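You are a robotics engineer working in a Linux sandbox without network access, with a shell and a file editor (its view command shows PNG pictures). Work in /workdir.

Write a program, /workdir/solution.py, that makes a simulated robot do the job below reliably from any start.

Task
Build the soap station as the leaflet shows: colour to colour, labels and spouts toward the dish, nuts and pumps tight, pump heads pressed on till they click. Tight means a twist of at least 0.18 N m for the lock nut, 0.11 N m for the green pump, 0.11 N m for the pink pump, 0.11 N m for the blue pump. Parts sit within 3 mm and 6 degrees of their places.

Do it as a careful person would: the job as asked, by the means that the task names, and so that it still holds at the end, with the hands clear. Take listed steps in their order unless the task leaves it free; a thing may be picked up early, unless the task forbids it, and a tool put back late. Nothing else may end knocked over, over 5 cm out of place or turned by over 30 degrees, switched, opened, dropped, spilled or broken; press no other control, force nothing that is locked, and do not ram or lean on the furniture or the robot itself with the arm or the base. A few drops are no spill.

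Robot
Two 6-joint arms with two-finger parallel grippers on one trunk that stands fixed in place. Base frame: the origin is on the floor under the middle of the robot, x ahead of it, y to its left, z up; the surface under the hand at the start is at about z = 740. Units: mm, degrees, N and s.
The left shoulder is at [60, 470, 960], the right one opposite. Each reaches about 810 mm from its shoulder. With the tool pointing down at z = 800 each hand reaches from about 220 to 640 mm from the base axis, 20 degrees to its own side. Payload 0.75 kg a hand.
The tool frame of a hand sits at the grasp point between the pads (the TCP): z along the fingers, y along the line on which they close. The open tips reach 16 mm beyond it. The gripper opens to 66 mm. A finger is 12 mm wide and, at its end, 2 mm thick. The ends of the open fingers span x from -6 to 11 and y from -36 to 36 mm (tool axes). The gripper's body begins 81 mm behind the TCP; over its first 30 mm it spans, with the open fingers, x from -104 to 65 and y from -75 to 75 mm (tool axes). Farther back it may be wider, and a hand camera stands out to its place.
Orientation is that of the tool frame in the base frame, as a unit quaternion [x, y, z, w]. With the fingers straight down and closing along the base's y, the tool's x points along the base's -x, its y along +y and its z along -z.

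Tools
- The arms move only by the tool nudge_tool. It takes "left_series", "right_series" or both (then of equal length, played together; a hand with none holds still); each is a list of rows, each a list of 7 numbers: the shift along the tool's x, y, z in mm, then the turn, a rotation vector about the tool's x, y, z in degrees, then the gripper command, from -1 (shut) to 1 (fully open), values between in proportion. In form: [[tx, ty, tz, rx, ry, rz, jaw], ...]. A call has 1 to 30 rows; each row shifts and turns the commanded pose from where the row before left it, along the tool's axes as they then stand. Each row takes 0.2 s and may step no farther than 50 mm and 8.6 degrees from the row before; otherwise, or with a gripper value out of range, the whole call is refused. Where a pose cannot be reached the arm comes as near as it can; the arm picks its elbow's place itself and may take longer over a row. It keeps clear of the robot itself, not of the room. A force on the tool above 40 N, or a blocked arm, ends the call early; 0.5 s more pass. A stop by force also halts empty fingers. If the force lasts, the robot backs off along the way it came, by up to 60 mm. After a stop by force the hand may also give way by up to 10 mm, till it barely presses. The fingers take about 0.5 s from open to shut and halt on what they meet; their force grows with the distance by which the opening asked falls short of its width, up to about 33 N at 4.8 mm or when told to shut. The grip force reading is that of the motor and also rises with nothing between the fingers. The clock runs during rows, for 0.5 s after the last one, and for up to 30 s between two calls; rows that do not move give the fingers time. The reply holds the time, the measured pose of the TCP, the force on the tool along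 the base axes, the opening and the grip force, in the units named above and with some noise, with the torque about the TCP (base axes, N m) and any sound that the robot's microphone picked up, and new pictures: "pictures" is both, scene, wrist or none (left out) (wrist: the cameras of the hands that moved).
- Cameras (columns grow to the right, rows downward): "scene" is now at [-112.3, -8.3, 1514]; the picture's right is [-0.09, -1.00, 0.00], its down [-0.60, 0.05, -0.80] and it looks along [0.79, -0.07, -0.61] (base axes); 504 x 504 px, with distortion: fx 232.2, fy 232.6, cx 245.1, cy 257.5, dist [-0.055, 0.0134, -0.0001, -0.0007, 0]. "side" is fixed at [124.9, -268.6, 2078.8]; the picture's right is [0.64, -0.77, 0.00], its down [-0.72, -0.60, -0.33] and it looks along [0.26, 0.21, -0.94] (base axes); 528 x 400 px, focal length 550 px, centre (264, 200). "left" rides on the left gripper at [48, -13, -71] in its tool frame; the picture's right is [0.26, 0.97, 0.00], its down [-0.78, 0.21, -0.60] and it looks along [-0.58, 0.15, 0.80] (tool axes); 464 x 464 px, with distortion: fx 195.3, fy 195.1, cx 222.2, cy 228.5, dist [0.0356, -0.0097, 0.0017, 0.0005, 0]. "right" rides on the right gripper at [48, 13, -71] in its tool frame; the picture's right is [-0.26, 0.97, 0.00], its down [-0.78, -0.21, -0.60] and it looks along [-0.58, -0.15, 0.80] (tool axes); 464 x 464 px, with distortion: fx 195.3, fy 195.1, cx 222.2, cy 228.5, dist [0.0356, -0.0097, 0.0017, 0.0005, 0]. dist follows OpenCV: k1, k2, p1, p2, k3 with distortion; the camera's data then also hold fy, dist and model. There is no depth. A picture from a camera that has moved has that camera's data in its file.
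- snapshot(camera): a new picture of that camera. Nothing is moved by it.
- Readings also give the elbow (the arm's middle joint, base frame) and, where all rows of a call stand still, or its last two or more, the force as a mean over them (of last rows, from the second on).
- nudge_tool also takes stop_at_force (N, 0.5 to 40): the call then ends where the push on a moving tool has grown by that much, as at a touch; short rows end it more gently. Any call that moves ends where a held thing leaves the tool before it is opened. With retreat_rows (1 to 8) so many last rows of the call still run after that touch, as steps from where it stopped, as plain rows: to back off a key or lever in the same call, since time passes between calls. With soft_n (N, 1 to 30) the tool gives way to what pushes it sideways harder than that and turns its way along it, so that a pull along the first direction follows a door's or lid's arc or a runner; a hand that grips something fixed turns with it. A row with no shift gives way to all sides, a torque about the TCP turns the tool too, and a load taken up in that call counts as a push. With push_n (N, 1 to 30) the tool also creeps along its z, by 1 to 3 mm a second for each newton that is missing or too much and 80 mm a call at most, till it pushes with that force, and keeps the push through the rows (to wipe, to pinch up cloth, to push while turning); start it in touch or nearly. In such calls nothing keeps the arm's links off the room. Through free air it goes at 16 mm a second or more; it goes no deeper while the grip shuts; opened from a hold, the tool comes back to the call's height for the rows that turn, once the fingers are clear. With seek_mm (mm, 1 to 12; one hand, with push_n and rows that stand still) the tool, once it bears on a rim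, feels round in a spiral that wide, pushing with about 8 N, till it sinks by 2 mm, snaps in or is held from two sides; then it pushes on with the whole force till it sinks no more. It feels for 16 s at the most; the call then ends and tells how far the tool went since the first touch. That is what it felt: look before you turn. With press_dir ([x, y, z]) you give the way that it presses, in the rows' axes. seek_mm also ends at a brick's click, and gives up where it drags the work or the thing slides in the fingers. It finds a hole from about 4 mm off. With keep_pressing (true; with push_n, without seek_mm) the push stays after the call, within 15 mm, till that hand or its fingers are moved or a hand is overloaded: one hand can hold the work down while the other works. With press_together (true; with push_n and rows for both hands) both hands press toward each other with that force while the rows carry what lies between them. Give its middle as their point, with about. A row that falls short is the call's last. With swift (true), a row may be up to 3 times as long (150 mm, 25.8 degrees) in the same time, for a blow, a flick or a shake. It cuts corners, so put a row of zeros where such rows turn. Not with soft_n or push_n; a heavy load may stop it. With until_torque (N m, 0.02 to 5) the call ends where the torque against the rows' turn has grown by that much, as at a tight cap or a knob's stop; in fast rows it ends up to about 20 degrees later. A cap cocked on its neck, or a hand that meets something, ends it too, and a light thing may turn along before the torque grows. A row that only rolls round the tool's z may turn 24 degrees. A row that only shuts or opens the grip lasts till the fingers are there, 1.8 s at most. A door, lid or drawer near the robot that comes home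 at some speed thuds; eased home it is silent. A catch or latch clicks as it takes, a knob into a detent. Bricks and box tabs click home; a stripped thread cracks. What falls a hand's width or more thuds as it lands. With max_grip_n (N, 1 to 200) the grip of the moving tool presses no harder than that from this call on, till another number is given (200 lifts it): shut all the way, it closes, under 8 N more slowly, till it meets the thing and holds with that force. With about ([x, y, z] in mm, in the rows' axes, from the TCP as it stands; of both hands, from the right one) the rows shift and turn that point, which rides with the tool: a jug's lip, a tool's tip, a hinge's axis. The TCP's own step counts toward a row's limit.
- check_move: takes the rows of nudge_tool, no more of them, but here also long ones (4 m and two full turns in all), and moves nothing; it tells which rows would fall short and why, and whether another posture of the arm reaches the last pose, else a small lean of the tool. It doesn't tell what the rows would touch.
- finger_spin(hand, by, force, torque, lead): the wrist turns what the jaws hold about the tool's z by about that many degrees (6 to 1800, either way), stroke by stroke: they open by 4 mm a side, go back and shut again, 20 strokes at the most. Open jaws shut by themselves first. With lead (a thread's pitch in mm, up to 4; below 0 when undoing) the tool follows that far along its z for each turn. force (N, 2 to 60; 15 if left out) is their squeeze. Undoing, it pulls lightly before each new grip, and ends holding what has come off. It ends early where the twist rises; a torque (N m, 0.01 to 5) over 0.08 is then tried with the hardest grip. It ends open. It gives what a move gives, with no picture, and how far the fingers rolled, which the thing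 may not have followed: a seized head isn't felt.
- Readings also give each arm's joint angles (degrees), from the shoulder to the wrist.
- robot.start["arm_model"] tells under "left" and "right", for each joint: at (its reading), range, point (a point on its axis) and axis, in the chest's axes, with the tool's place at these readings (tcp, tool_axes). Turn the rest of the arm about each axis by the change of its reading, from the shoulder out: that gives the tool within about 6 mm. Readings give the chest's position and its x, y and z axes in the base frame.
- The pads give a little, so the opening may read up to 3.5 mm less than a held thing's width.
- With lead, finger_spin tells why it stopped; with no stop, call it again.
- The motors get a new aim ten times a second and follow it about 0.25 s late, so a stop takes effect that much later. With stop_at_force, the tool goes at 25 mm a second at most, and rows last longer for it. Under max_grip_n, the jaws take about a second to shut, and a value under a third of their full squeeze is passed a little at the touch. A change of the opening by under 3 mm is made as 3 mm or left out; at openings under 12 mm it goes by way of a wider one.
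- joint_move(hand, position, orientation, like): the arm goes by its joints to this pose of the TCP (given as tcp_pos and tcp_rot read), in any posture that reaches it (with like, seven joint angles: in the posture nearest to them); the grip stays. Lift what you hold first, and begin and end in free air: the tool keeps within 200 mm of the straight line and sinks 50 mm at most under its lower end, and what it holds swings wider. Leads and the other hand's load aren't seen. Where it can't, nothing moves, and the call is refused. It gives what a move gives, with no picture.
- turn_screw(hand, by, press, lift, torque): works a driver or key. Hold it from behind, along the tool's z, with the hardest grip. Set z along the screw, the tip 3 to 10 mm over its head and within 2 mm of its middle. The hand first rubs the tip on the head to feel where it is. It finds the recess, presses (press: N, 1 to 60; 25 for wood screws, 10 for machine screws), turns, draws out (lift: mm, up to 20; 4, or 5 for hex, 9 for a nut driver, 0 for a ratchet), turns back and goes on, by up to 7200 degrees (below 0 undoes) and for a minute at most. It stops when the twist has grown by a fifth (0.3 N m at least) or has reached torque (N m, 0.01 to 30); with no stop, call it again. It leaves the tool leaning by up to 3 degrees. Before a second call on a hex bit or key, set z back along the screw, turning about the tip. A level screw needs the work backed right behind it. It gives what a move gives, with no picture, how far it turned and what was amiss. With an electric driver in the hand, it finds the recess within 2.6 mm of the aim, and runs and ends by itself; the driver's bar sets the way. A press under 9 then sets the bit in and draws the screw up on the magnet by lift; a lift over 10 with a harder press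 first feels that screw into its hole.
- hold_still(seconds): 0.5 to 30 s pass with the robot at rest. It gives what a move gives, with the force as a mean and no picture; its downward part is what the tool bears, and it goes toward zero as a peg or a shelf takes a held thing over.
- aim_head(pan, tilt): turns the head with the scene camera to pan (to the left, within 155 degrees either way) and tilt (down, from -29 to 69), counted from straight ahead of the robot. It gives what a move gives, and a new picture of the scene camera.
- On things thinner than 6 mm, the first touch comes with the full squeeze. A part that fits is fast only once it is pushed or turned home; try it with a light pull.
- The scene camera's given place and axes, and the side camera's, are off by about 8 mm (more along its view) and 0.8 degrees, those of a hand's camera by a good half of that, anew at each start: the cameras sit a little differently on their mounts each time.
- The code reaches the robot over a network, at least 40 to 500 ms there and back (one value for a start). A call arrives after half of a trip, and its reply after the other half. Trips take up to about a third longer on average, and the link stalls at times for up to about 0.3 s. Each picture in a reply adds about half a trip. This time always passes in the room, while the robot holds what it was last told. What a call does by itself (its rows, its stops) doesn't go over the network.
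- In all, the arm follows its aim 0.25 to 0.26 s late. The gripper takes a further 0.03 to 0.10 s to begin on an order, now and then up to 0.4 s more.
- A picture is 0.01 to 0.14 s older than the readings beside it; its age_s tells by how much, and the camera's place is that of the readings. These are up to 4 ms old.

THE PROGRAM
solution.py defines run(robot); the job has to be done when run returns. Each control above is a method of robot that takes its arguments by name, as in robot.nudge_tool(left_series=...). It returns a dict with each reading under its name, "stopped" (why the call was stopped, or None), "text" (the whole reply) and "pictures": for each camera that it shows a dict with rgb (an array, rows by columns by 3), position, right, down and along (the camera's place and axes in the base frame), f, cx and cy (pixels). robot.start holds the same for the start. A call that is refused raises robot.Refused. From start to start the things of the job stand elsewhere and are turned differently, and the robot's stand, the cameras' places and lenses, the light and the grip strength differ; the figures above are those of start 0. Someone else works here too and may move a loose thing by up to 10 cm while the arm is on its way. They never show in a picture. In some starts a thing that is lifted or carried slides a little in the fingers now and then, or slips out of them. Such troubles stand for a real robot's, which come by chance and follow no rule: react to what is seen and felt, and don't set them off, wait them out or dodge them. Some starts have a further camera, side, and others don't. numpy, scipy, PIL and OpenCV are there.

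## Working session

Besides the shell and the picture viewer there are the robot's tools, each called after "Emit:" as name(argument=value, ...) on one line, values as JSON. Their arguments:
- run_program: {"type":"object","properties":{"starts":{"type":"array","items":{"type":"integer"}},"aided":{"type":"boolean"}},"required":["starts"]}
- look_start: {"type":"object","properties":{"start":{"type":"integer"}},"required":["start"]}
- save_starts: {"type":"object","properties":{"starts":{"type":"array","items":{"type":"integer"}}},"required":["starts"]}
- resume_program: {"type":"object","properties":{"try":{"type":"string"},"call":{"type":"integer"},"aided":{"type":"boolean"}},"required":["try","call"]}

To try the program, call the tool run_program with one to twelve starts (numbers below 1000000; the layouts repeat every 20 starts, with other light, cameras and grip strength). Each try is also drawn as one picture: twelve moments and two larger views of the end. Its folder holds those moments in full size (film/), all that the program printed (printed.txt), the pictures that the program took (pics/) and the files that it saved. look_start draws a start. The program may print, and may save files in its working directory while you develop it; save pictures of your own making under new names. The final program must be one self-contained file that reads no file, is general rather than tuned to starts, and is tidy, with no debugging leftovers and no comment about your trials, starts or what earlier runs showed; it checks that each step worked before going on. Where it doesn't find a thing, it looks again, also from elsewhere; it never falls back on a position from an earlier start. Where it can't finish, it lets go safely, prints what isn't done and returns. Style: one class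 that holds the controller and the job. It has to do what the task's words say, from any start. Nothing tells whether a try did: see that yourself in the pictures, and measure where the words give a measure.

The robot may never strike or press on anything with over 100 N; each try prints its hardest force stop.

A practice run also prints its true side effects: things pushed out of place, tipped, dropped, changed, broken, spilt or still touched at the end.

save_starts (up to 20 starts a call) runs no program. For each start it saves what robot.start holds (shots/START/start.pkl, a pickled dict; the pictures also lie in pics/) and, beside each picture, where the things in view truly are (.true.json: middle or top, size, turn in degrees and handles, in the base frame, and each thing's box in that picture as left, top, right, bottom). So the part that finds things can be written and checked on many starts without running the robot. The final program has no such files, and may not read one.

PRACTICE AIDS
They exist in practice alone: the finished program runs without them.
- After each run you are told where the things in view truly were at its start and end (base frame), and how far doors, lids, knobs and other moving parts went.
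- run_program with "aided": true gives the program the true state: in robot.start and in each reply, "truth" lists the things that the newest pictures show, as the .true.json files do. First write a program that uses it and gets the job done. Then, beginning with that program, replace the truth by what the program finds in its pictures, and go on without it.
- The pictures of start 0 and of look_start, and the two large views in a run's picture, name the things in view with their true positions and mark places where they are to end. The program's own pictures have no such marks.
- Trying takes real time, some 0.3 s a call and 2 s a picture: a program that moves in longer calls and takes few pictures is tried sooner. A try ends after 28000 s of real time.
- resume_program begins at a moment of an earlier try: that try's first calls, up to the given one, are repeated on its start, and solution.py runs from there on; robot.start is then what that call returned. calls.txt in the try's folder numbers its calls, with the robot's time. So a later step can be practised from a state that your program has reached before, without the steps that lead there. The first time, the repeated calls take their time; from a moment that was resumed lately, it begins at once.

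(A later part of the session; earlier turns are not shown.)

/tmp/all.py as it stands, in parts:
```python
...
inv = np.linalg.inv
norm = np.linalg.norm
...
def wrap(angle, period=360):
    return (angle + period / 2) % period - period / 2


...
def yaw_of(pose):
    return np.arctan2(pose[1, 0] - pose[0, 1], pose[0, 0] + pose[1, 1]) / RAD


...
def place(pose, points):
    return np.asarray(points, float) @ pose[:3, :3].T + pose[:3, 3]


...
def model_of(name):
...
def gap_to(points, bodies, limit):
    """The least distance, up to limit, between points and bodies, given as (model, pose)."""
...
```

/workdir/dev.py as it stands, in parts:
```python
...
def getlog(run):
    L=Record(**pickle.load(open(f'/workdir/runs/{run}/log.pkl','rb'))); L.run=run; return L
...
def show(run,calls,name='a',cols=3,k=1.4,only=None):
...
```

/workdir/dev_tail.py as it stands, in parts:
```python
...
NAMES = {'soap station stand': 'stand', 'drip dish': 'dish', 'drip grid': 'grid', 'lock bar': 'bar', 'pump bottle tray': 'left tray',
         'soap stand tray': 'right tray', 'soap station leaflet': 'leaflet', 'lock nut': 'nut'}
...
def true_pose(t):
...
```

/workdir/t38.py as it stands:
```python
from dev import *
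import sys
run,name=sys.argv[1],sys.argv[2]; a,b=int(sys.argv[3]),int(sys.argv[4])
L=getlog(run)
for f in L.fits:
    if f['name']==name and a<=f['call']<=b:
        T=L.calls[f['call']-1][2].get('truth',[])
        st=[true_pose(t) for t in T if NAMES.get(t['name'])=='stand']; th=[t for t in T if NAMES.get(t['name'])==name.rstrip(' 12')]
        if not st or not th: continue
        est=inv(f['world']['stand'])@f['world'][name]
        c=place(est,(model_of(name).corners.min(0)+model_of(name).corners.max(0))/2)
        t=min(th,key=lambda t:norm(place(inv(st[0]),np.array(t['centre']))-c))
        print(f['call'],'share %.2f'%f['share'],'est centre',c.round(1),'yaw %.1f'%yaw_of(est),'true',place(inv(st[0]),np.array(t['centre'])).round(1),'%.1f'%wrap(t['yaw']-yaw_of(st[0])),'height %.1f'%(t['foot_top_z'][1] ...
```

View /workdir/v/a.png

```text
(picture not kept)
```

```bash
cd /workdir; cat src/b_vision.py; grep -n "def bottle_model" -A14 src/c_things.py
```

```text
# ---------------------------------------------------------------- outlines of things
# An outline is a table of samples along a thing's edges. Each has a point, the edge's direction,
# the normals of the two faces that meet there, the radius of the rounding between them, and the
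# colour contrast that is expected across it: against the background, and between the two faces.

PLANES = 14
NONE = (0, 0, 0, 0)
BRIGHT = (1 / 75, 1 / 75, 1 / 75, 0)
FAINT = (1 / 40, 1 / 40, 1 / 40, 0)
DARK = (-1 / 50, -1 / 50, -1 / 50, 0)
EITHER = (1 / 50, 1 / 50, 1 / 50, 1)
WOOD = (1 / 25, 0, -1 / 25, 0)
HUE = {'green': (-1 / 22, 1 / 15, -1 / 47, 0), 'pink': (1 / 22, -1 / 22, 0, 0), 'blue': (-1 / 22, 0, 1 / 22, 0)}


def edge(a, b, face, other, outer, crease=NONE, radius=0.0, step=3.0):
    a, b = np.array(a, float), np.array(b, float)
    count = max(1, round(norm(b - a) / step))
    points = a + np.outer((np.arange(count) + 0.5) / count, b - a)
    return np.c_[points, np.tile(np.r_[unit(b - a), face, other, radius, outer, crease], (count, 1))]


def ring(centre, radius, face, outer, crease=NONE, hole=False, rounding=0.0, step=2.5):
    """The rim of a disc or of a hole in a face that looks up (face 1) or down (face -1)."""
    count = max(12, round(2 * np.pi * radius / step))
    rows = []
    for angle in np.arange(count) * 360 / count:
        out = heading(angle)
        wall = -out if hole else out
        rows.append(np.r_[centre + out * radius - rounding * (wall + face * Z), np.cross(Z, out),
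                          face * Z, wall, rounding, outer, crease])
    return np.array(rows)


def rectangle(x, y, z, face, outer, crease=NONE, hole=False, radius=0.0, corner=1.5, step=3.0):
    """The rim of a rectangular face or of a hole in a face; x and y are its extents."""
    s, rows = -1 if hole else 1, []
    for side, i in ((-1, 0), (1, 1)):
        level, across, along = z - face * radius, y[i] - side * s * radius, x[i] - side * s * radius
        rows.append(edge((x[0] + corner, across, level), (x[1] - corner, across, level),
                         face * Z, side * s * Y, outer, crease, radius, step))
        rows.append(edge((along, y[0] + corner, level), (along, y[1] - corner, level),
                         face * Z, side * s * X, outer, crease, radius, step))
    return np.vstack(rows)


def corners(x, y, z, outer, radius=0.0, step=3.0):
    """The four upright edges of a box."""
    return np.vstack([edge((x[i] - a * radius, y[j] - b * radius, z[0]), (x[i] - a * radius, y[j] - b * radius, z[1]),
                           a * X, b * Y, outer, NONE, radius, step)
                      for (i, a), (j, b) in itertools.product(((0, -1), (1, 1)), repeat=2)])


def barrel(x, y, z, radius, outer, step=2.5):
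    """The sides of an upright cylinder."""
    return corners((x - radius, x + radius), (y - radius, y + radius), z, outer, radius, step)


def solid(points):
    """The convex body round these points: its corners, its bounding planes and samples of its skin."""
    hull = ConvexHull(np.array(points, float))
    planes = np.unique(hull.equations.round(3), axis=0)
    skin = []
    for triangle in hull.points[hull.simplices]:
        count = int(np.ptp(triangle, axis=0).max() / 4) + 1
        a, b = np.nonzero(np.tri(count + 1)[::-1])
        skin.append(np.c_[a, b, count - a - b] @ triangle / count)
    skin = np.vstack(skin)
    return Record(corners=hull.points[hull.vertices], planes=np.resize(planes, (PLANES, 4)),
                  skin=skin[np.unique((skin / 3.5).round(), axis=0, return_index=True)[1]])


def box(x, y, z):
    return solid(list(itertools.product(x, y, z)))


def cylinder(x, y, z, radius):
    return solid([heading(angle) * radius + (x, y, level) for angle in range(0, 360, 30) for level in z])


def shape(edges, solids, **traits):
    corners, skin = (np.vstack([getattr(body, part) for body in solids]) for part in ('corners', 'skin'))
    centre = (corners.min(0) + corners.max(0)) / 2
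    return Record(edges=np.vstack(edges), planes=np.array([body.planes for body in solids]), corners=corners,
                  skin=skin, centre=centre, size=norm(corners - centre, axis=1).max(), **traits)


def distances(planes, points):
    """How far each point lies outside the nearest of these solids, at least; below zero inside."""
    return (planes[..., :3] @ points.T + planes[..., 3:]).max(1).min(0)


def hidden(planes, points, eye, grow=-1.2):
    """Which of the points lie behind one of these solids, seen from the eye."""
    start = planes[..., :3] @ points.T + planes[..., 3:] - grow
    fall = start - (planes[..., :3] @ eye + planes[..., 3] - grow)[..., None] + 1e-9
    enter, leave = np.where(fall > 0, start / fall, 0).max(1), np.where(fall < 0, start / fall, 1).min(1)
    return (np.minimum(leave, 1) > np.maximum(enter, 0)).any(0)


def visible_edges(model, eye):
    """Point, direction, inward direction and contrast of the samples that show from the eye."""
    e = model.edges
    centre, along, face, other, radius = e[:, :3], e[:, 3:6], e[:, 6:9], e[:, 9:12], e[:, 12:13]
    sight = unit(eye - centre)
    first, second = (face * sight).sum(1) > 0, (other * sight).sum(1) > 0
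    outer = first != second
    out = unit(np.cross(along, sight))
    out *= np.sign((out * (face + other)).sum(1, keepdims=True))
    points = centre + radius * np.where(outer[:, None], out, unit(face + other))
    inward = np.where(outer[:, None], -out, -other)
    cue = np.where(outer[:, None], e[:, 13:17], e[:, 17:21])
    keep = (first | second) & cue.any(1)
    keep[keep] = ~hidden(model.planes, points[keep], eye)
    return points[keep], along[keep], inward[keep], cue[keep]


# ---------------------------------------------------------------- pictures

GAMMA = 2.2


def make_view(picture):
    fy = picture.get('fy', picture['f'])
    axes = Rotation.from_matrix(np.array([picture['right'], picture['down'], picture['along']]).T).as_matrix()
    rgb = np.asarray(picture['rgb'], np.float32)
    return Record(rgb=rgb, light=cv2.GaussianBlur((rgb / 255) ** GAMMA, (0, 0), 0.6), blurred={},
                  pose=frame(axes, picture['position']), covered=np.zeros(rgb.shape[:2], np.float32),
                  matrix=np.array([[picture['f'], 0, picture['cx']], [0, fy, picture['cy']], [0, 0, 1]]),
                  dist=np.asarray(picture.get('dist', np.zeros(5)), float), things=[])


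def pixels(view, points):
    """Where points, given in the camera's frame, show in the picture."""
    depth = np.maximum(points[..., 2], 1e-3)
    x, y = np.clip(points[..., 0] / depth, -1.6, 1.6), np.clip(points[..., 1] / depth, -1.6, 1.6)
    k1, k2, p1, p2, k3 = view.dist
    r2 = x * x + y * y
    gain = 1 + r2 * (k1 + r2 * (k2 + r2 * k3))
    u = x * gain + 2 * p1 * x * y + p2 * (r2 + 2 * x * x)
    v = y * gain + p1 * (r2 + 2 * y * y) + 2 * p2 * x * y
    return np.stack([u, v], -1) * view.matrix.diagonal()[:2] + view.matrix[:2, 2]


def rays(view, uv):
    flat = cv2.undistortPoints(np.asarray(uv, float).reshape(-1, 1, 2), view.matrix, view.dist).reshape(-1, 2)
    return np.c_[flat, np.ones(len(flat))]


def on_level(view, uv, z):
    """The points at height z that show at these pixels."""
    ray = rays(view, uv) @ view.pose[:3, :3].T
    return view.pose[:3, 3] + ray * (z - view.pose[2, 3]) / np.minimum(ray[:, 2:], -1e-3)


def lookup(image, uv, outside=None):
    grid = np.asarray(uv, np.float32).reshape(len(uv), -1, 2)
    border = (dict(borderMode=cv2.BORDER_REPLICATE) if outside is None
              else dict(borderMode=cv2.BORDER_CONSTANT, borderValue=(outside,) * 4))
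    return cv2.remap(image, grid, None, cv2.INTER_LINEAR, **border).reshape(uv.shape[:-1] + image.shape[2:])


def blurred(view, sigma):
    if sigma not in view.blurred:
        view.blurred[sigma] = cv2.GaussianBlur(view.rgb, (0, 0), sigma)
    return view.blurred[sigma]


def in_sight(view, points, behind=()):
    """Which points (camera frame) are in the picture and clear of the fingers and of other things."""
    uv = pixels(view, points)
    clear = (points[:, 2] > 10) & (lookup(view.covered, uv, 1) < 0.5)
    clear &= (uv > 3).all(1) & (uv < np.array(view.rgb.shape[1::-1]) - 4).all(1)
    for model, pose in behind:
        centre, back = place(pose, model.centre), inv(pose)
        near = clear & (norm(np.cross(unit(points), centre), axis=1) < model.size + 2)
        if near.any():
            clear[near] = ~hidden(model.planes, place(back, points[near] - 3 * unit(points[near])), back[:3, 3], 0.7)
    return clear


def project_edges(view, model, pose, behind):
    """A model's visible samples in the picture: pixel, inward normal, contrast, and motion per unit twist."""
    points, along, inward, cue = visible_edges(model, inv(pose)[:3, 3])
    if len(points):
        keep = in_sight(view, place(pose, points), behind)
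        points, along, inward, cue = points[keep], along[keep], inward[keep], cue[keep]
    if len(points) < 6:
        return None
    uv = pixels(view, place(pose, points))
    slope = np.stack([pixels(view, place(pose, points + 0.1 * axis)) - uv for axis in (X, Y, Z)], -1) / 0.1
    tangent = np.einsum('nij,nj->ni', slope, along)
    normal = unit(tangent[:, ::-1] * (1, -1))
    normal *= np.sign(np.einsum('ni,nij,nj->n', normal, slope, inward))[:, None]
    motion = np.concatenate([slope, np.cross(points[:, None], slope) * RAD], -1)
    return Record(uv=uv, normal=normal, cue=cue, motion=motion, points=points,
                  weight=np.minimum(norm(tangent, axis=1), 1.0))


def contrast(image, uv, normal, cue, gap):
    """The contrast across the edge at uv (samples by trials), in units of a plain edge."""
    step = normal[:, None] * gap
    value = np.einsum('nkc,nc->nk', lookup(image, uv + step) - lookup(image, uv - step), cue[:, :3])
    return np.where(cue[:, 3:] > 0, np.abs(value), value)


def search_pose(view, model, pose, cov, behind=()):
    """Searches the poses that cov allows for the one whose outline best lies on the picture's edges."""
    rng = np.random.default_rng(0)
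    start, root = pose, np.linalg.cholesky(cov + 1e-9 * np.eye(6))
    mean, factor = np.zeros(6), np.eye(6) * 1.2
    for _ in range(7):
        pose = start @ twist(root @ mean)
        seen = project_edges(view, model, pose, behind)
        if seen is None:
            break
        pick = slice(None, None, len(seen.uv) // 130 + 1)
        motion = seen.motion[pick] @ root
        reach = np.sqrt(((motion @ factor) ** 2).sum((1, 2)).mean())
        if reach < 0.8:
            break
        sigma = float(np.clip(round(reach / 5), 1, 4))
        trials = rng.standard_normal((900, 6)) @ factor.T
        trials[0] = 0
        uv = seen.uv[pick, None] + (motion @ trials.T).transpose(0, 2, 1)
        value = contrast(blurred(view, sigma), uv, seen.normal[pick], seen.cue[pick], 1.2 * sigma)
        value = value / (np.abs(value) + 1) * (1 - lookup(view.covered, uv, 1))
        score = np.average(value, 0, seen.weight[pick]) - 0.004 * ((mean + trials) ** 2).sum(1)
        best = trials[np.argsort(-score)[:25]]
        centre = best[:3].mean(0)
        factor = np.linalg.cholesky(0.6 * (best - centre).T @ (best - centre) / len(best) + 0.05 * factor @ factor.T)
        mean = mean + centre
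    return start @ twist(root @ mean)


def find_edges(view, seen, reach):
    """For each sample: how far inward the picture's edge lies (pixels), and how plain it is (0 to 1)."""
    offsets = np.arange(-reach - 1.5, reach + 1.75, 0.5)
    uv = seen.uv[:, None] + offsets[:, None] * seen.normal[:, None]
    side = seen.normal[:, None, ::-1] * (1, -1)
    light = sum(lookup(view.light, uv + k * side) for k in (-1, 0, 1)) / 3
    inner, outer = light[:, 4:], light[:, :-4]
    seeming, linear = (np.einsum('nkc,nc->nk', step, seen.cue[:, :3]) for step in (
        255 * (inner ** (1 / GAMMA) - outer ** (1 / GAMMA)), inner - outer))
    seeming, linear = (np.where(seen.cue[:, 3:] > 0, np.abs(a), a) for a in (seeming, linear))
    before, mid, after, seeming = linear[:, :-2], linear[:, 1:-1], linear[:, 2:], seeming[:, 1:-1]
    peak = (mid >= before) & (mid > after) & (seeming > 0.2) & (lookup(view.covered, uv[:, 3:-3], 1) < 0.5)
    plain = np.where(peak, seeming / (np.abs(seeming) + 1), 0)
    k = np.argmax(plain * np.exp(-0.5 * (offsets[3:-3] / reach) ** 2), 1)
    before, mid, after, plain = (a[np.arange(len(k)), k] for a in (before, mid, after, plain))
    return offsets[k + 3] + np.clip(0.25 * (after - before) / np.maximum(2 * mid - before - after, 1e-9), -1, 1), plain


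def fit_pose(view, model, pose, cov, behind=(), search=True):
    """Fits a model to a picture, from a pose (camera frame) whose covariance is cov (model frame).

    The result tells the pose, its covariance, what the picture alone says of it (info), the share of
    the outline that was found, and how far the pose lies from the one expected (in deviations).
    """
    expected, prior = pose, inv(cov + 1e-8 * np.eye(6))
    if search:
        pose = search_pose(view, model, pose, cov, behind)
    for reach in (4, 3, 2.5, 2):
        seen = project_edges(view, model, pose, behind)
        if seen is None:
            return Record(pose=expected, cov=cov, info=np.zeros((6, 6)), pull=np.zeros(6), share=0.0, count=0, shown=0, off=0.0)
        offset, plain = find_edges(view, seen, reach)
        slope = np.einsum('ni,nij->nj', seen.normal, seen.motion)
        away, step = untwist(inv(expected) @ pose), np.zeros(6)
        for _ in range(4):
            miss = offset - slope @ step
            weight = 2 * seen.weight * plain / (1 + (miss / (0.3 * reach)) ** 2) ** 2
            info = (slope.T * weight) @ slope
            step = np.linalg.solve(info + prior, slope.T @ (weight * offset) - prior @ away)
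        pose = pose @ twist(step)
    away = untwist(inv(expected) @ pose)
    found = np.minimum(2.5 * plain, 1) * (np.abs(miss) < 1.0)
    return Record(pose=pose, cov=inv(info + prior), info=info, pull=slope.T @ (weight * miss),
                  share=np.average(found, 0, seen.weight), count=(found * seen.weight).sum(), shown=seen.weight.sum(),
                  off=np.sqrt(away @ prior @ away))

76:def bottle_model(colour):
77-    hue, side = HUE[colour], (-21.85, 21.85)
78-    label = [edge((-16, side[0], z), (16, side[0], z), -Y, s * Z, hue, hue) for s, z in ((1, 26), (-1, 68.8))]
79-    label += [edge((s * 16.9, side[0], 27), (s * 16.9, side[0], 68), -Y, -s * X, hue, hue) for s in (-1, 1)]
80-    return shape([corners(side, side, (5, 78), hue, 3.5), rectangle(side, side, 83.15, 1, hue, radius=3.5, corner=5),
81-                  rectangle(side, side, 0, -1, hue, radius=3.5, corner=5), barrel(0, 0, (92, 110), 11.1, hue),
82-                  ring(Z * 112.3, 11.1, 1, hue, rounding=1), ring(Z * 110.5, 7.55, 1, BRIGHT, BRIGHT, hole=True, step=2), *label],
83-                 [box((-21.5, 21.5), (-21.5, 21.5), (0, 83)), cylinder(0, 0, (83, 111.5), 11)], period=360)
84-
85-
86-def pump_model(colour):
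87-    hue = HUE[colour]
88-    return shape([ring(Z * 18.4, 15.05, 1, hue, rounding=1.5, step=1.5), ring(ORIGIN, 15.05, -1, hue, step=1.5),
89-                  barrel(0, 0, (1, 16), 15.05, hue, 1.5), barrel(0, 0, (20, 27), 7.5, EITHER, 1.5),
90-                  ring(Z * 27.15, 7.5, 1, EITHER), barrel(0, 0, (29, 36), 3.75, EITHER, 1.5),
```

```bash
cd /workdir; python tr.py 033_start208 | grep -v "fit " | cut -c1-150 | tail -75 | grep -v "^[0-9]* locate .* tray"
```

```text
222 hauled 3 [-6 5.7 -1.1 0 0.4 -0.5] 81 59.8 [4.2, -1, -5]
223 hauled 2.7 [-3 6.2 -1.5 -0.1 -0.7 -1.3] 81 59.8 [-12.7, -0.8, 2.1]
224 hauled 3.4 [-2.9 6.1 -1.5 -0.1 -0.7 -1.5] 81 59.8 [-10.2, -2.8, 4.8]
229 dragged [465 132.4 740 0 0 88.4]
229 plan green bottle 0.7 left 10
240 gripped green bottle 20.9 of 22 [-0.6 -0.2 0 0.1 0.4 -0.1]
248 hover [0.1 -0.9 24 0.3 0 0.3] >17.4 >14.1 >10.7
252 down [-0.1 0.1 0.2 -0.3 0.1 -0.3]
254 left [-0.1 0.4 0.1 0.1 0.1 0.1]
254 ===== put green bottle
254 truth green pump bottle [-56.3 35.1 12 1]
254 plan pink bottle 0.5 left 0
266 gripped pink bottle 20.2 of 22 [0.9 -0.9 0.6 0.5 -0.4 0.1]
271 hover [-0.1 0.2 23 -0.3 0.5 -0.2] >18.4 >15.3 >11.1 >7.6
276 down [0.2 0.8 -0.3 0.2 -0.2 0.3]
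278 left [-0.1 0.1 -0.2 0 0.1 -0.2]
278 ===== put pink bottle
278 truth pink pump bottle [0.8 35 12 0]
278 plan blue bottle 0.4 left 10
286 gripped blue bottle 20.2 of 22 [-0.2 -0.9 0 0.1 0 0]
294 hover [0.9 2 22.1 0.2 -0.3 -0.1] >17.8 >14 >13.4 >13.2 >13.2
304 hover [1.2 0.6 19.4 -0.4 -0.1 0.1] >17.9 >17.4 >15 >14.1 >13.9
312 hover [-0.8 0.2 19.1 0.6 0 -0.1] >15.2 >13.6 >13.5 >13.5 >13.5
322 hover [1 -0.7 22.6 -0.2 -0.2 0.2] >20.5 >18.5 >16.2 >14 >13.7 >13.7 >13.6
335 hover [-1.3 1.1 19.4 0.3 0.3 0.5] >15.7 >13.5 >13.3 >13.3 >13.1
345 hover [-0.9 1.3 17.5 0.4 0.1 0] >13.4 >13.2 >13.2 >13.3
354 hover [0.9 -0.8 25.1 -0.2 0.1 0.1] >22.2 >18.2 >13.8 >13.1 >13 >13
364 hover [-0.8 0.4 18.6 0 0.1 0.1] >15.7 >13.6 >13.4 >13.4 >13.3
370 TROUBLE the blue bottle does not go in
378 ===== put blue bottle
378 truth blue pump bottle [-78 83.3 96 -152]
378 relay blue bottle 0.3 left 0 [602.1 423 744 0 0 155.9]
389 locate blue bottle share 0.62 n 182 [622.2 366.8 766 -99.3 43 99] 0
389 label blue bottle [1.5 0 -0.5 -3.3]
389 ===== put blue bottle
389 truth blue pump bottle [277 -114.2 4 -103]
389 shove? 100 21 24.2 [0 0 -1]
389 shove? 120 15 24.2 [0 0 -1]
389 shove? 140 15 27 [0 0 -1]
389 shove? 220 24 26.2 [0 0 -1]
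389 shove? 240 27 20.9 [0 0 -1]
389 shove? 260 21 22.4 [-0.1 -0.3 -0.9]
408 locate blue bottle share 0.61 n 182 [594.5 345.1 764.7 -88.7 53.9 89.2] 0
408 label blue bottle [0.7 0 -0.6 -2.8]
408 ===== put blue bottle
408 truth blue pump bottle [262.8 -98.4 4 -134]
408 shove? 220 15 27 [-0.1 -0.3 -0.9]
408 shove? 240 21 24.1 [-0.2 -0.3 -0.9]
408 shove? 280 15 25 [-0.2 -0.7 -0.7]
425 locate blue bottle share 0.61 n 147 [569.4 330.9 765 -79 62 79.1] 0
434 label blue bottle [1.2 0 -1.5 -5.9]
434 ===== put blue bottle
434 truth blue pump bottle [253.5 -86.6 4 156]
434 TROUBLE the blue bottle cannot be got at
443 locate blue bottle share 0.68 n 150 [569.3 331.6 767.5 -79 62.1 79] 0
452 label blue bottle [0.6 0 -2.1 -5.3]
452 ===== put blue bottle
452 truth blue pump bottle [253.5 -86.6 4 156]
452 TROUBLE the blue bottle cannot be got at
462 locate blue bottle share 0.59 n 143 [569.6 331.7 765.2 -79 62 79.2] 0
465 label blue bottle [1.2 0 -1.7 -2.4]
465 ===== put blue bottle
465 truth blue pump bottle [253.5 -86.6 4 156]
465 TROUBLE the blue bottle cannot be got at
469 cpu 163
```

```bash
cd /workdir; python t38.py 033_start208 'blue bottle' 286 312;  python tr.py 033_start208 366 389 f | cut -c1-170; python -c "
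from dev import *
show('033_start208',[294,304,335,372,379,383],k=1.1)
"
```

```text
287 share 0.55 est centre [ 245.6 -148.4   93.2] yaw 115.5 true [ 246.3 -147.5   79. ] 119.0 height 112.0 est tilt [-0.2 -0.2]
288 share 0.52 est centre [ 53.8  32.6 109.7] yaw 0.8 true [54.9 32.9 96. ] 3.0 height 112.0 est tilt [-0.3  0. ]
290 share 0.43 est centre [56.8 34.4 98.6] yaw -0.1 true [57.8 35.  85. ] 2.0 height 112.0 est tilt [-0.5  0.5]
292 share 0.40 est centre [57.4 36.5 86.6] yaw -0.1 true [56.8 36.  73. ] 2.0 height 112.0 est tilt [ 0.5 -0.7]
294 share 0.39 est centre [57.6 36.8 89.9] yaw -0.1 true [57.8 36.  76. ] 2.0 height 113.0 est tilt [ 0.2 -0.3]
302 share 0.45 est centre [56.8 34.9 87. ] yaw -0.1 true [57.8 36.  74. ] 2.0 height 113.0 est tilt [-0.5  0.2]
303 share 0.38 est centre [58.  35.8 87. ] yaw 0.1 true [57.8 36.  74. ] 2.0 height 113.0 est tilt [-0.4 -0.1]
304 share 0.38 est centre [58.1 35.9 87.2] yaw 0.1 true [57.8 36.  74. ] 2.0 height 113.0 est tilt [-0.4 -0.1]
311 share 0.42 est centre [56.6 34.9 86.9] yaw -0.1 true [56.8 35.  74. ] 2.0 height 112.0 est tilt [ 0.5 -0.3]
312 share 0.44 est centre [56.3 34.6 86.8] yaw -0.1 true [56.8 35.  74. ] 2.0 height 113.0 est tilt [0.6 0. ]
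366 sunk [-0.7 1 13.6 0.1 -0.1 0.1] >13.4 >13.4 >13.3
370 TROUBLE the blue bottle does not go in
374 fit stand ok share 0.84 n 187 off 0.9 [0.4 0.1 -0.1 0 0 0]
375 fit stand ok share 0.91 n 159 off 1 [-0.3 -0.4 0.2 0 0 0.1]
376 fit stand ok share 0.94 n 173 off 1.1 [-0.3 0.1 -0.2 0 -0.1 0]
376 fit blue bottle BAD share 0.46 n 60 off 1.6 [2.9 -0.1 -0.4 0.2 -1.4 0.4]
377 fit stand ok share 0.98 n 166 off 0.3 [0.1 0 0 0 0 0]
377 fit blue bottle BAD share 0.39 n 53 off 1.9 [2.9 -1.8 -1.3 -1.6 -2.7 1]
378 fit stand ok share 0.89 n 76 off 0.6 [0 -0.1 0.2 -0.1 0.1 0]
378 fit blue bottle BAD share 0.29 n 17 off 2.3 [-18.1 10.6 -2 6.4 10.9 0]
378 ===== put blue bottle
378 truth blue pump bottle [-78 83.3 96 -152]
378 relay blue bottle 0.3 left 0 [602.1 423 744 0 0 155.9]
380 fit blue bottle BAD share 0.11 n 12 off 2.5 [0.9 -0.7 -3.4 0.5 0.9 0]
384 fit blue bottle BAD share 0.13 n 17 off 1.8 [3.3 2.4 0.2 -3.1 1.8 0.2]
385 fit blue bottle BAD share 0.19 n 22 off 1.9 [3.7 2.1 -1.4 -0.9 3.4 0.2]
386 fit blue bottle BAD share 0.09 n 8 off 2.2 [1.2 3 -1 -5.4 2.2 0]
387 fit blue bottle BAD share 0.06 n 5 off 2.6 [-3.3 -1 3.2 1.9 -6.2 -0.1]
388 fit blue bottle BAD share 0.01 n 0 off 0.3 [0.7 -0.3 0 0.1 0.4 0.1]
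389 fit blue bottle BAD share 0.11 n 11 off 2.1 [2.3 1.3 1.1 -2.1 5.3 0.4]
389 locate bottle tray share 0.82 n 762 [567.9 380.7 738 -0.2 0.8 0.1] 0
389 locate parts tray share 0.32 n 4 [567.9 -162.1 739.8 0 0 2.2] 0
389 locate blue bottle share 0.62 n 182 [622.2 366.8 766 -99.3 43 99] 0
389 label blue bottle [1.5 0 -0.5 -3.3]
389 ===== put blue bottle
389 truth blue pump bottle [277 -114.2 4 -103]
389 shove? 100 21 24.2 [0 0 -1]
389 shove? 120 15 24.2 [0 0 -1]
389 shove? 140 15 27 [0 0 -1]
389 shove? 220 24 26.2 [0 0 -1]
389 shove? 240 27 20.9 [0 0 -1]
389 shove? 260 21 22.4 [-0.1 -0.3 -0.9]
```

View /workdir/v/a.png

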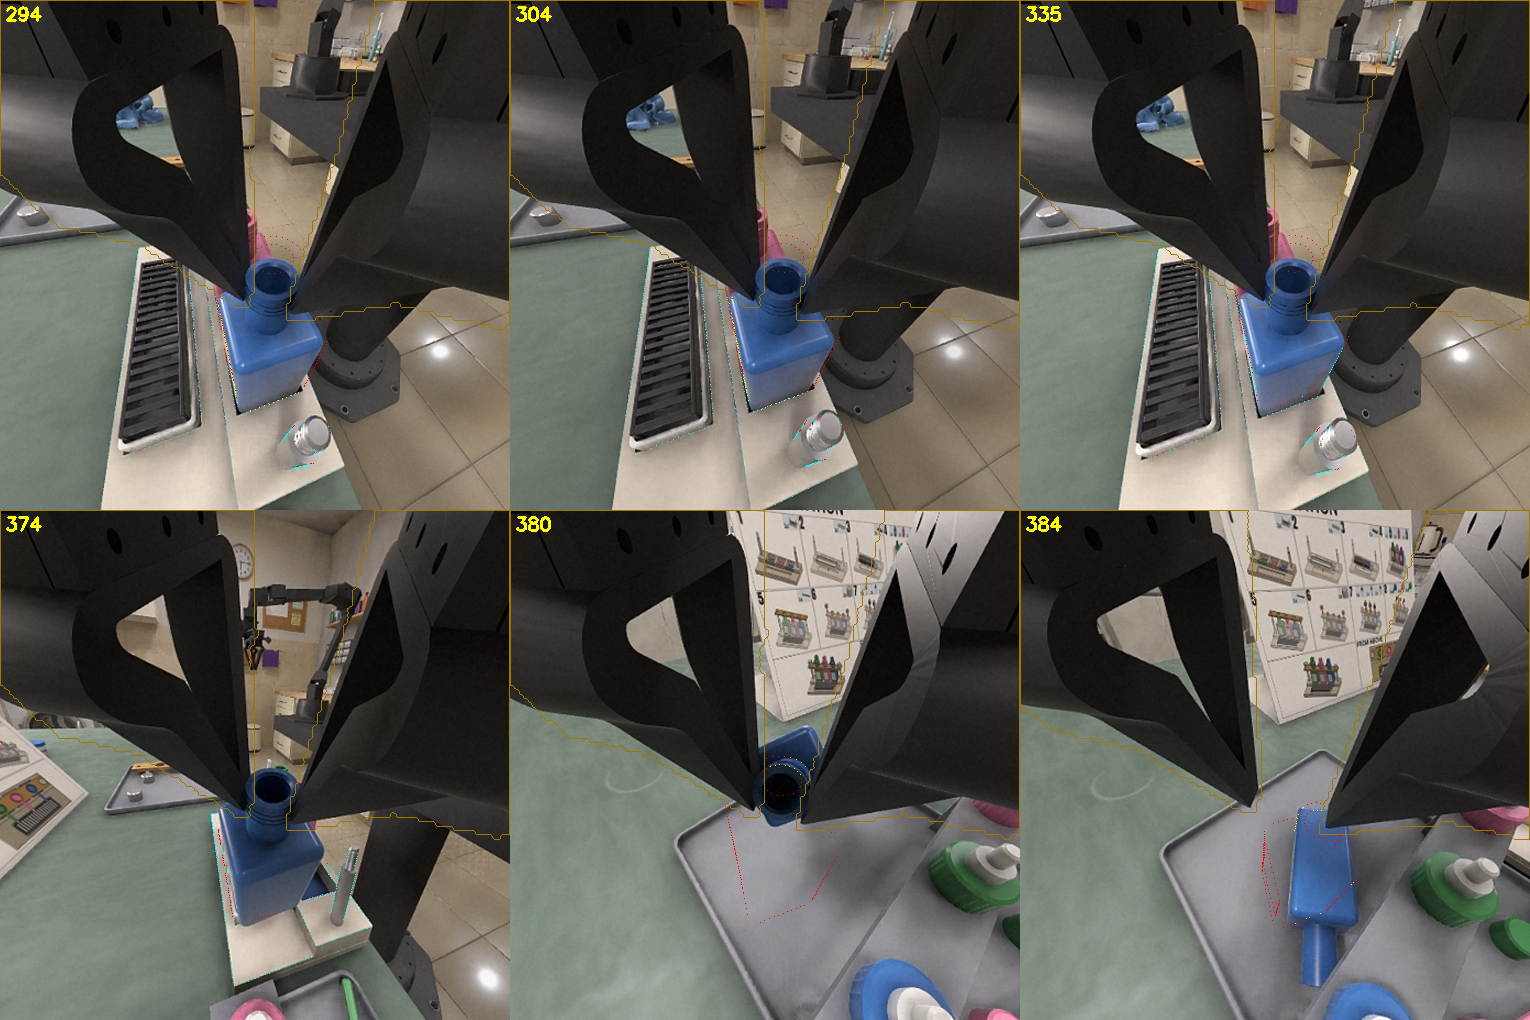

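```bash
cd /workdir; ls runs | tr '\n' ' '; cat > t39.py <<'E'
from dev import *
import sys,os
rows=[]
for run in sorted(os.listdir('runs')):
    if not os.path.exists(f'runs/{run}/log.pkl') or run<'026': continue
    try: L=getlog(run)
    except Exception as e: continue
    if L.calls and L.calls[0][0]=='' : continue
    last=None
    for f in L.fits:
        name=f['name']
        if name in('fingers','stand') or 'tray' in name or name not in f['world']: continue
        r=L.calls[f['call']-1][2]; T=r.get('truth',[])
        if not T: continue
        arm=f['arm']
        if r[arm+'_grip_force']<5: continue
        tool=f['cam']@inv(f['mount']); est=f['world'][name]
        if norm(place(inv(tool),place(est,model_of(name).centre)))>80: continue
        if gap_to(place(tool,np.array([[0,0,10.]])),[(model_of(name),est)],10)>3: continue
        th=[t for t in T if NAMES.get(t['name'])==name.rstrip(' 12')]
        if not th: continue
        c=place(est,model_of(name).corners); c=(c.min(0)+c.max(0))/2
        t=min(th,key=lambda t:norm(np.array(t['centre'])-c))
        st=[true_pose(s) for s in T if NAMES.get(s['name'])=='stand']
        e=np.array(t['centre'])-c; dy=wrap(t['yaw']-yaw_of(est))
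        if st and 'stand' in f['world']:
            C=f['world']['stand']@inv(st[0]); e=place(C,np.array(t['centre']))-c; dy=wrap(dy+yaw_of(C))
        p=model_of(name).period
        dy=0 if not p else (dy+p/2)%p-p/2
        rows.append((run,f['call'],name,f['share'],f['good'],e,dy))
pickle.dump(rows,open('/tmp/rows.pkl','wb'))
print(len(rows))
prev=None
for run,call,name,share,good,e,dy in rows:
    if norm(e)>4.5 or abs(dy)>4:
        key=(run,name)
        if key!=prev: print(); print(run,name,end=' '); n=0
        n+=1
        if n<4: print(call,'%.2f'%share,e.round(0).astype(int).tolist(),'%.0f'%dy,end=' | ')
        prev=key
    else: prev=None
E
python t39.py | cut -c1-170
```

```text
002_start19 003_start0 004_start12 005_start10 005_start24 005_start49 006_start34 006_start41 006_start9 007_start12 007_start24 008_start10 008_start12 008_start4 009_start12 010_start14 011_start14 012_start14 012_start34 013_start14 014_start14 015_start14 016_start14 017_start14 018_start14 019_start14 020_start14 021_start14 022_start14 023_start14 024_start101 024_start102 024_start103 024_start106 024_start108 024_start110 024_start111 024_start113 024_start116 024_start119 025_start121 025_start122 025_start128 025_start134 026_start140 026_start144 026_start148 026_start150 026_start153 026_start157 027_start161 027_start162 027_start163 027_start164 027_start166 027_start168 027_start170 027_start171 027_start176 027_start179 028_start180 028_start183 028_start186 028_start188 028_start191 028_start195 028_start197 028_start199 029_start197 030_start199 031_start183 032_start199 033_start200 033_start201 033_start202 033_start203 033_start208 033_start211 033_start213 033_start215 033_start217 033_start219 2048

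026_start140 grid 191 0.76 [2, -1, -4] 19 | 192 0.85 [-3, -1, -3] -13 | 193 0.80 [-1, 2, -4] -30 | 
026_start140 pink bottle 267 0.85 [4, -2, 5] -2 | 
026_start140 blue bottle 294 0.63 [0, 0, 1] 4 | 
026_start153 blue bottle 272 0.56 [-3, -3, 4] 6 | 274 0.52 [-3, -3, 3] 5 | 275 0.53 [-3, -3, 4] 5 | 
026_start157 blue head 687 0.54 [-2, 0, 1] -4 | 
027_start161 blue pump 608 0.74 [1, -2, 5] 0 | 
027_start162 blue pump 646 0.73 [-5, 1, 1] 0 | 664 0.84 [-5, 0, 0] 0 | 
027_start164 green head 610 0.93 [-4, 0, 2] 0 | 
027_start164 blue head 683 0.77 [-5, -2, -1] 1 | 
027_start166 blue bottle 184 0.67 [-5, 0, 2] 0 | 
027_start166 blue bottle 206 0.51 [5, 3, 5] 8 | 208 0.48 [5, 3, 5] 7 | 210 0.48 [6, 3, 5] 8 | 
027_start176 pink bottle 162 0.56 [0, 5, 0] 0 | 
027_start176 blue pump 570 0.85 [-7, 1, 0] 0 | 587 0.82 [-6, 0, -1] 0 | 
028_start180 green bottle 147 0.58 [-1, -2, -6] 6 | 149 0.58 [-1, -2, -6] 6 | 150 0.58 [0, -2, -5] 5 | 
028_start180 blue pump 626 0.77 [-5, 1, 0] 0 | 
028_start180 green head 727 0.76 [-3, 0, -1] -179 | 728 0.67 [-1, 0, 1] -178 | 730 0.55 [-1, 0, 1] -179 | 
028_start186 blue pump 550 0.75 [-195, 38, -1] 0 | 551 0.62 [29, 2, -2] 0 | 559 0.74 [5, 1, -1] 0 | 
028_start195 green head 632 0.60 [-3, -2, 3] 0 | 
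028_start195 blue head 700 0.84 [-4, -1, -1] -0 | 
033_start201 blue pump 580 0.75 [1, -1, 5] 0 | 
033_start202 dish 45 0.50 [27, 7, -1] 1 | 47 0.43 [27, 6, 0] 1 | 
033_start202 blue bottle 243 0.52 [-2, 0, -1] -7 | 245 0.51 [-1, -1, -1] -7 | 246 0.52 [-1, -1, -1] -7 | 
033_start202 blue bottle 474 0.67 [-5, -3, 3] -0 | 
033_start203 bar 319 0.81 [-3, -2, -13] 0 | 
033_start203 bar 321 0.75 [1, 2, -10] 0 | 
033_start208 blue bottle 287 0.55 [-1, 1, -14] 4 | 288 0.52 [0, 1, -14] 2 | 290 0.43 [-1, 1, -13] 2 | 
033_start215 blue pump 608 0.62 [-142, 4, 1] 0 | 609 0.81 [-26, -8, 0] 0 | 
033_start215 blue pump 625 0.88 [4, -4, -2] 0 | 626 0.82 [2, -4, -1] 0 | 
033_start215 blue head 761 0.63 [-1, -1, -6] 1 | 
033_start219 pink bottle 257 0.70 [3, 7, 3] 1 | 
033_start219 pink bottle 259 0.80 [-2, -5, 2] -1 | 
```

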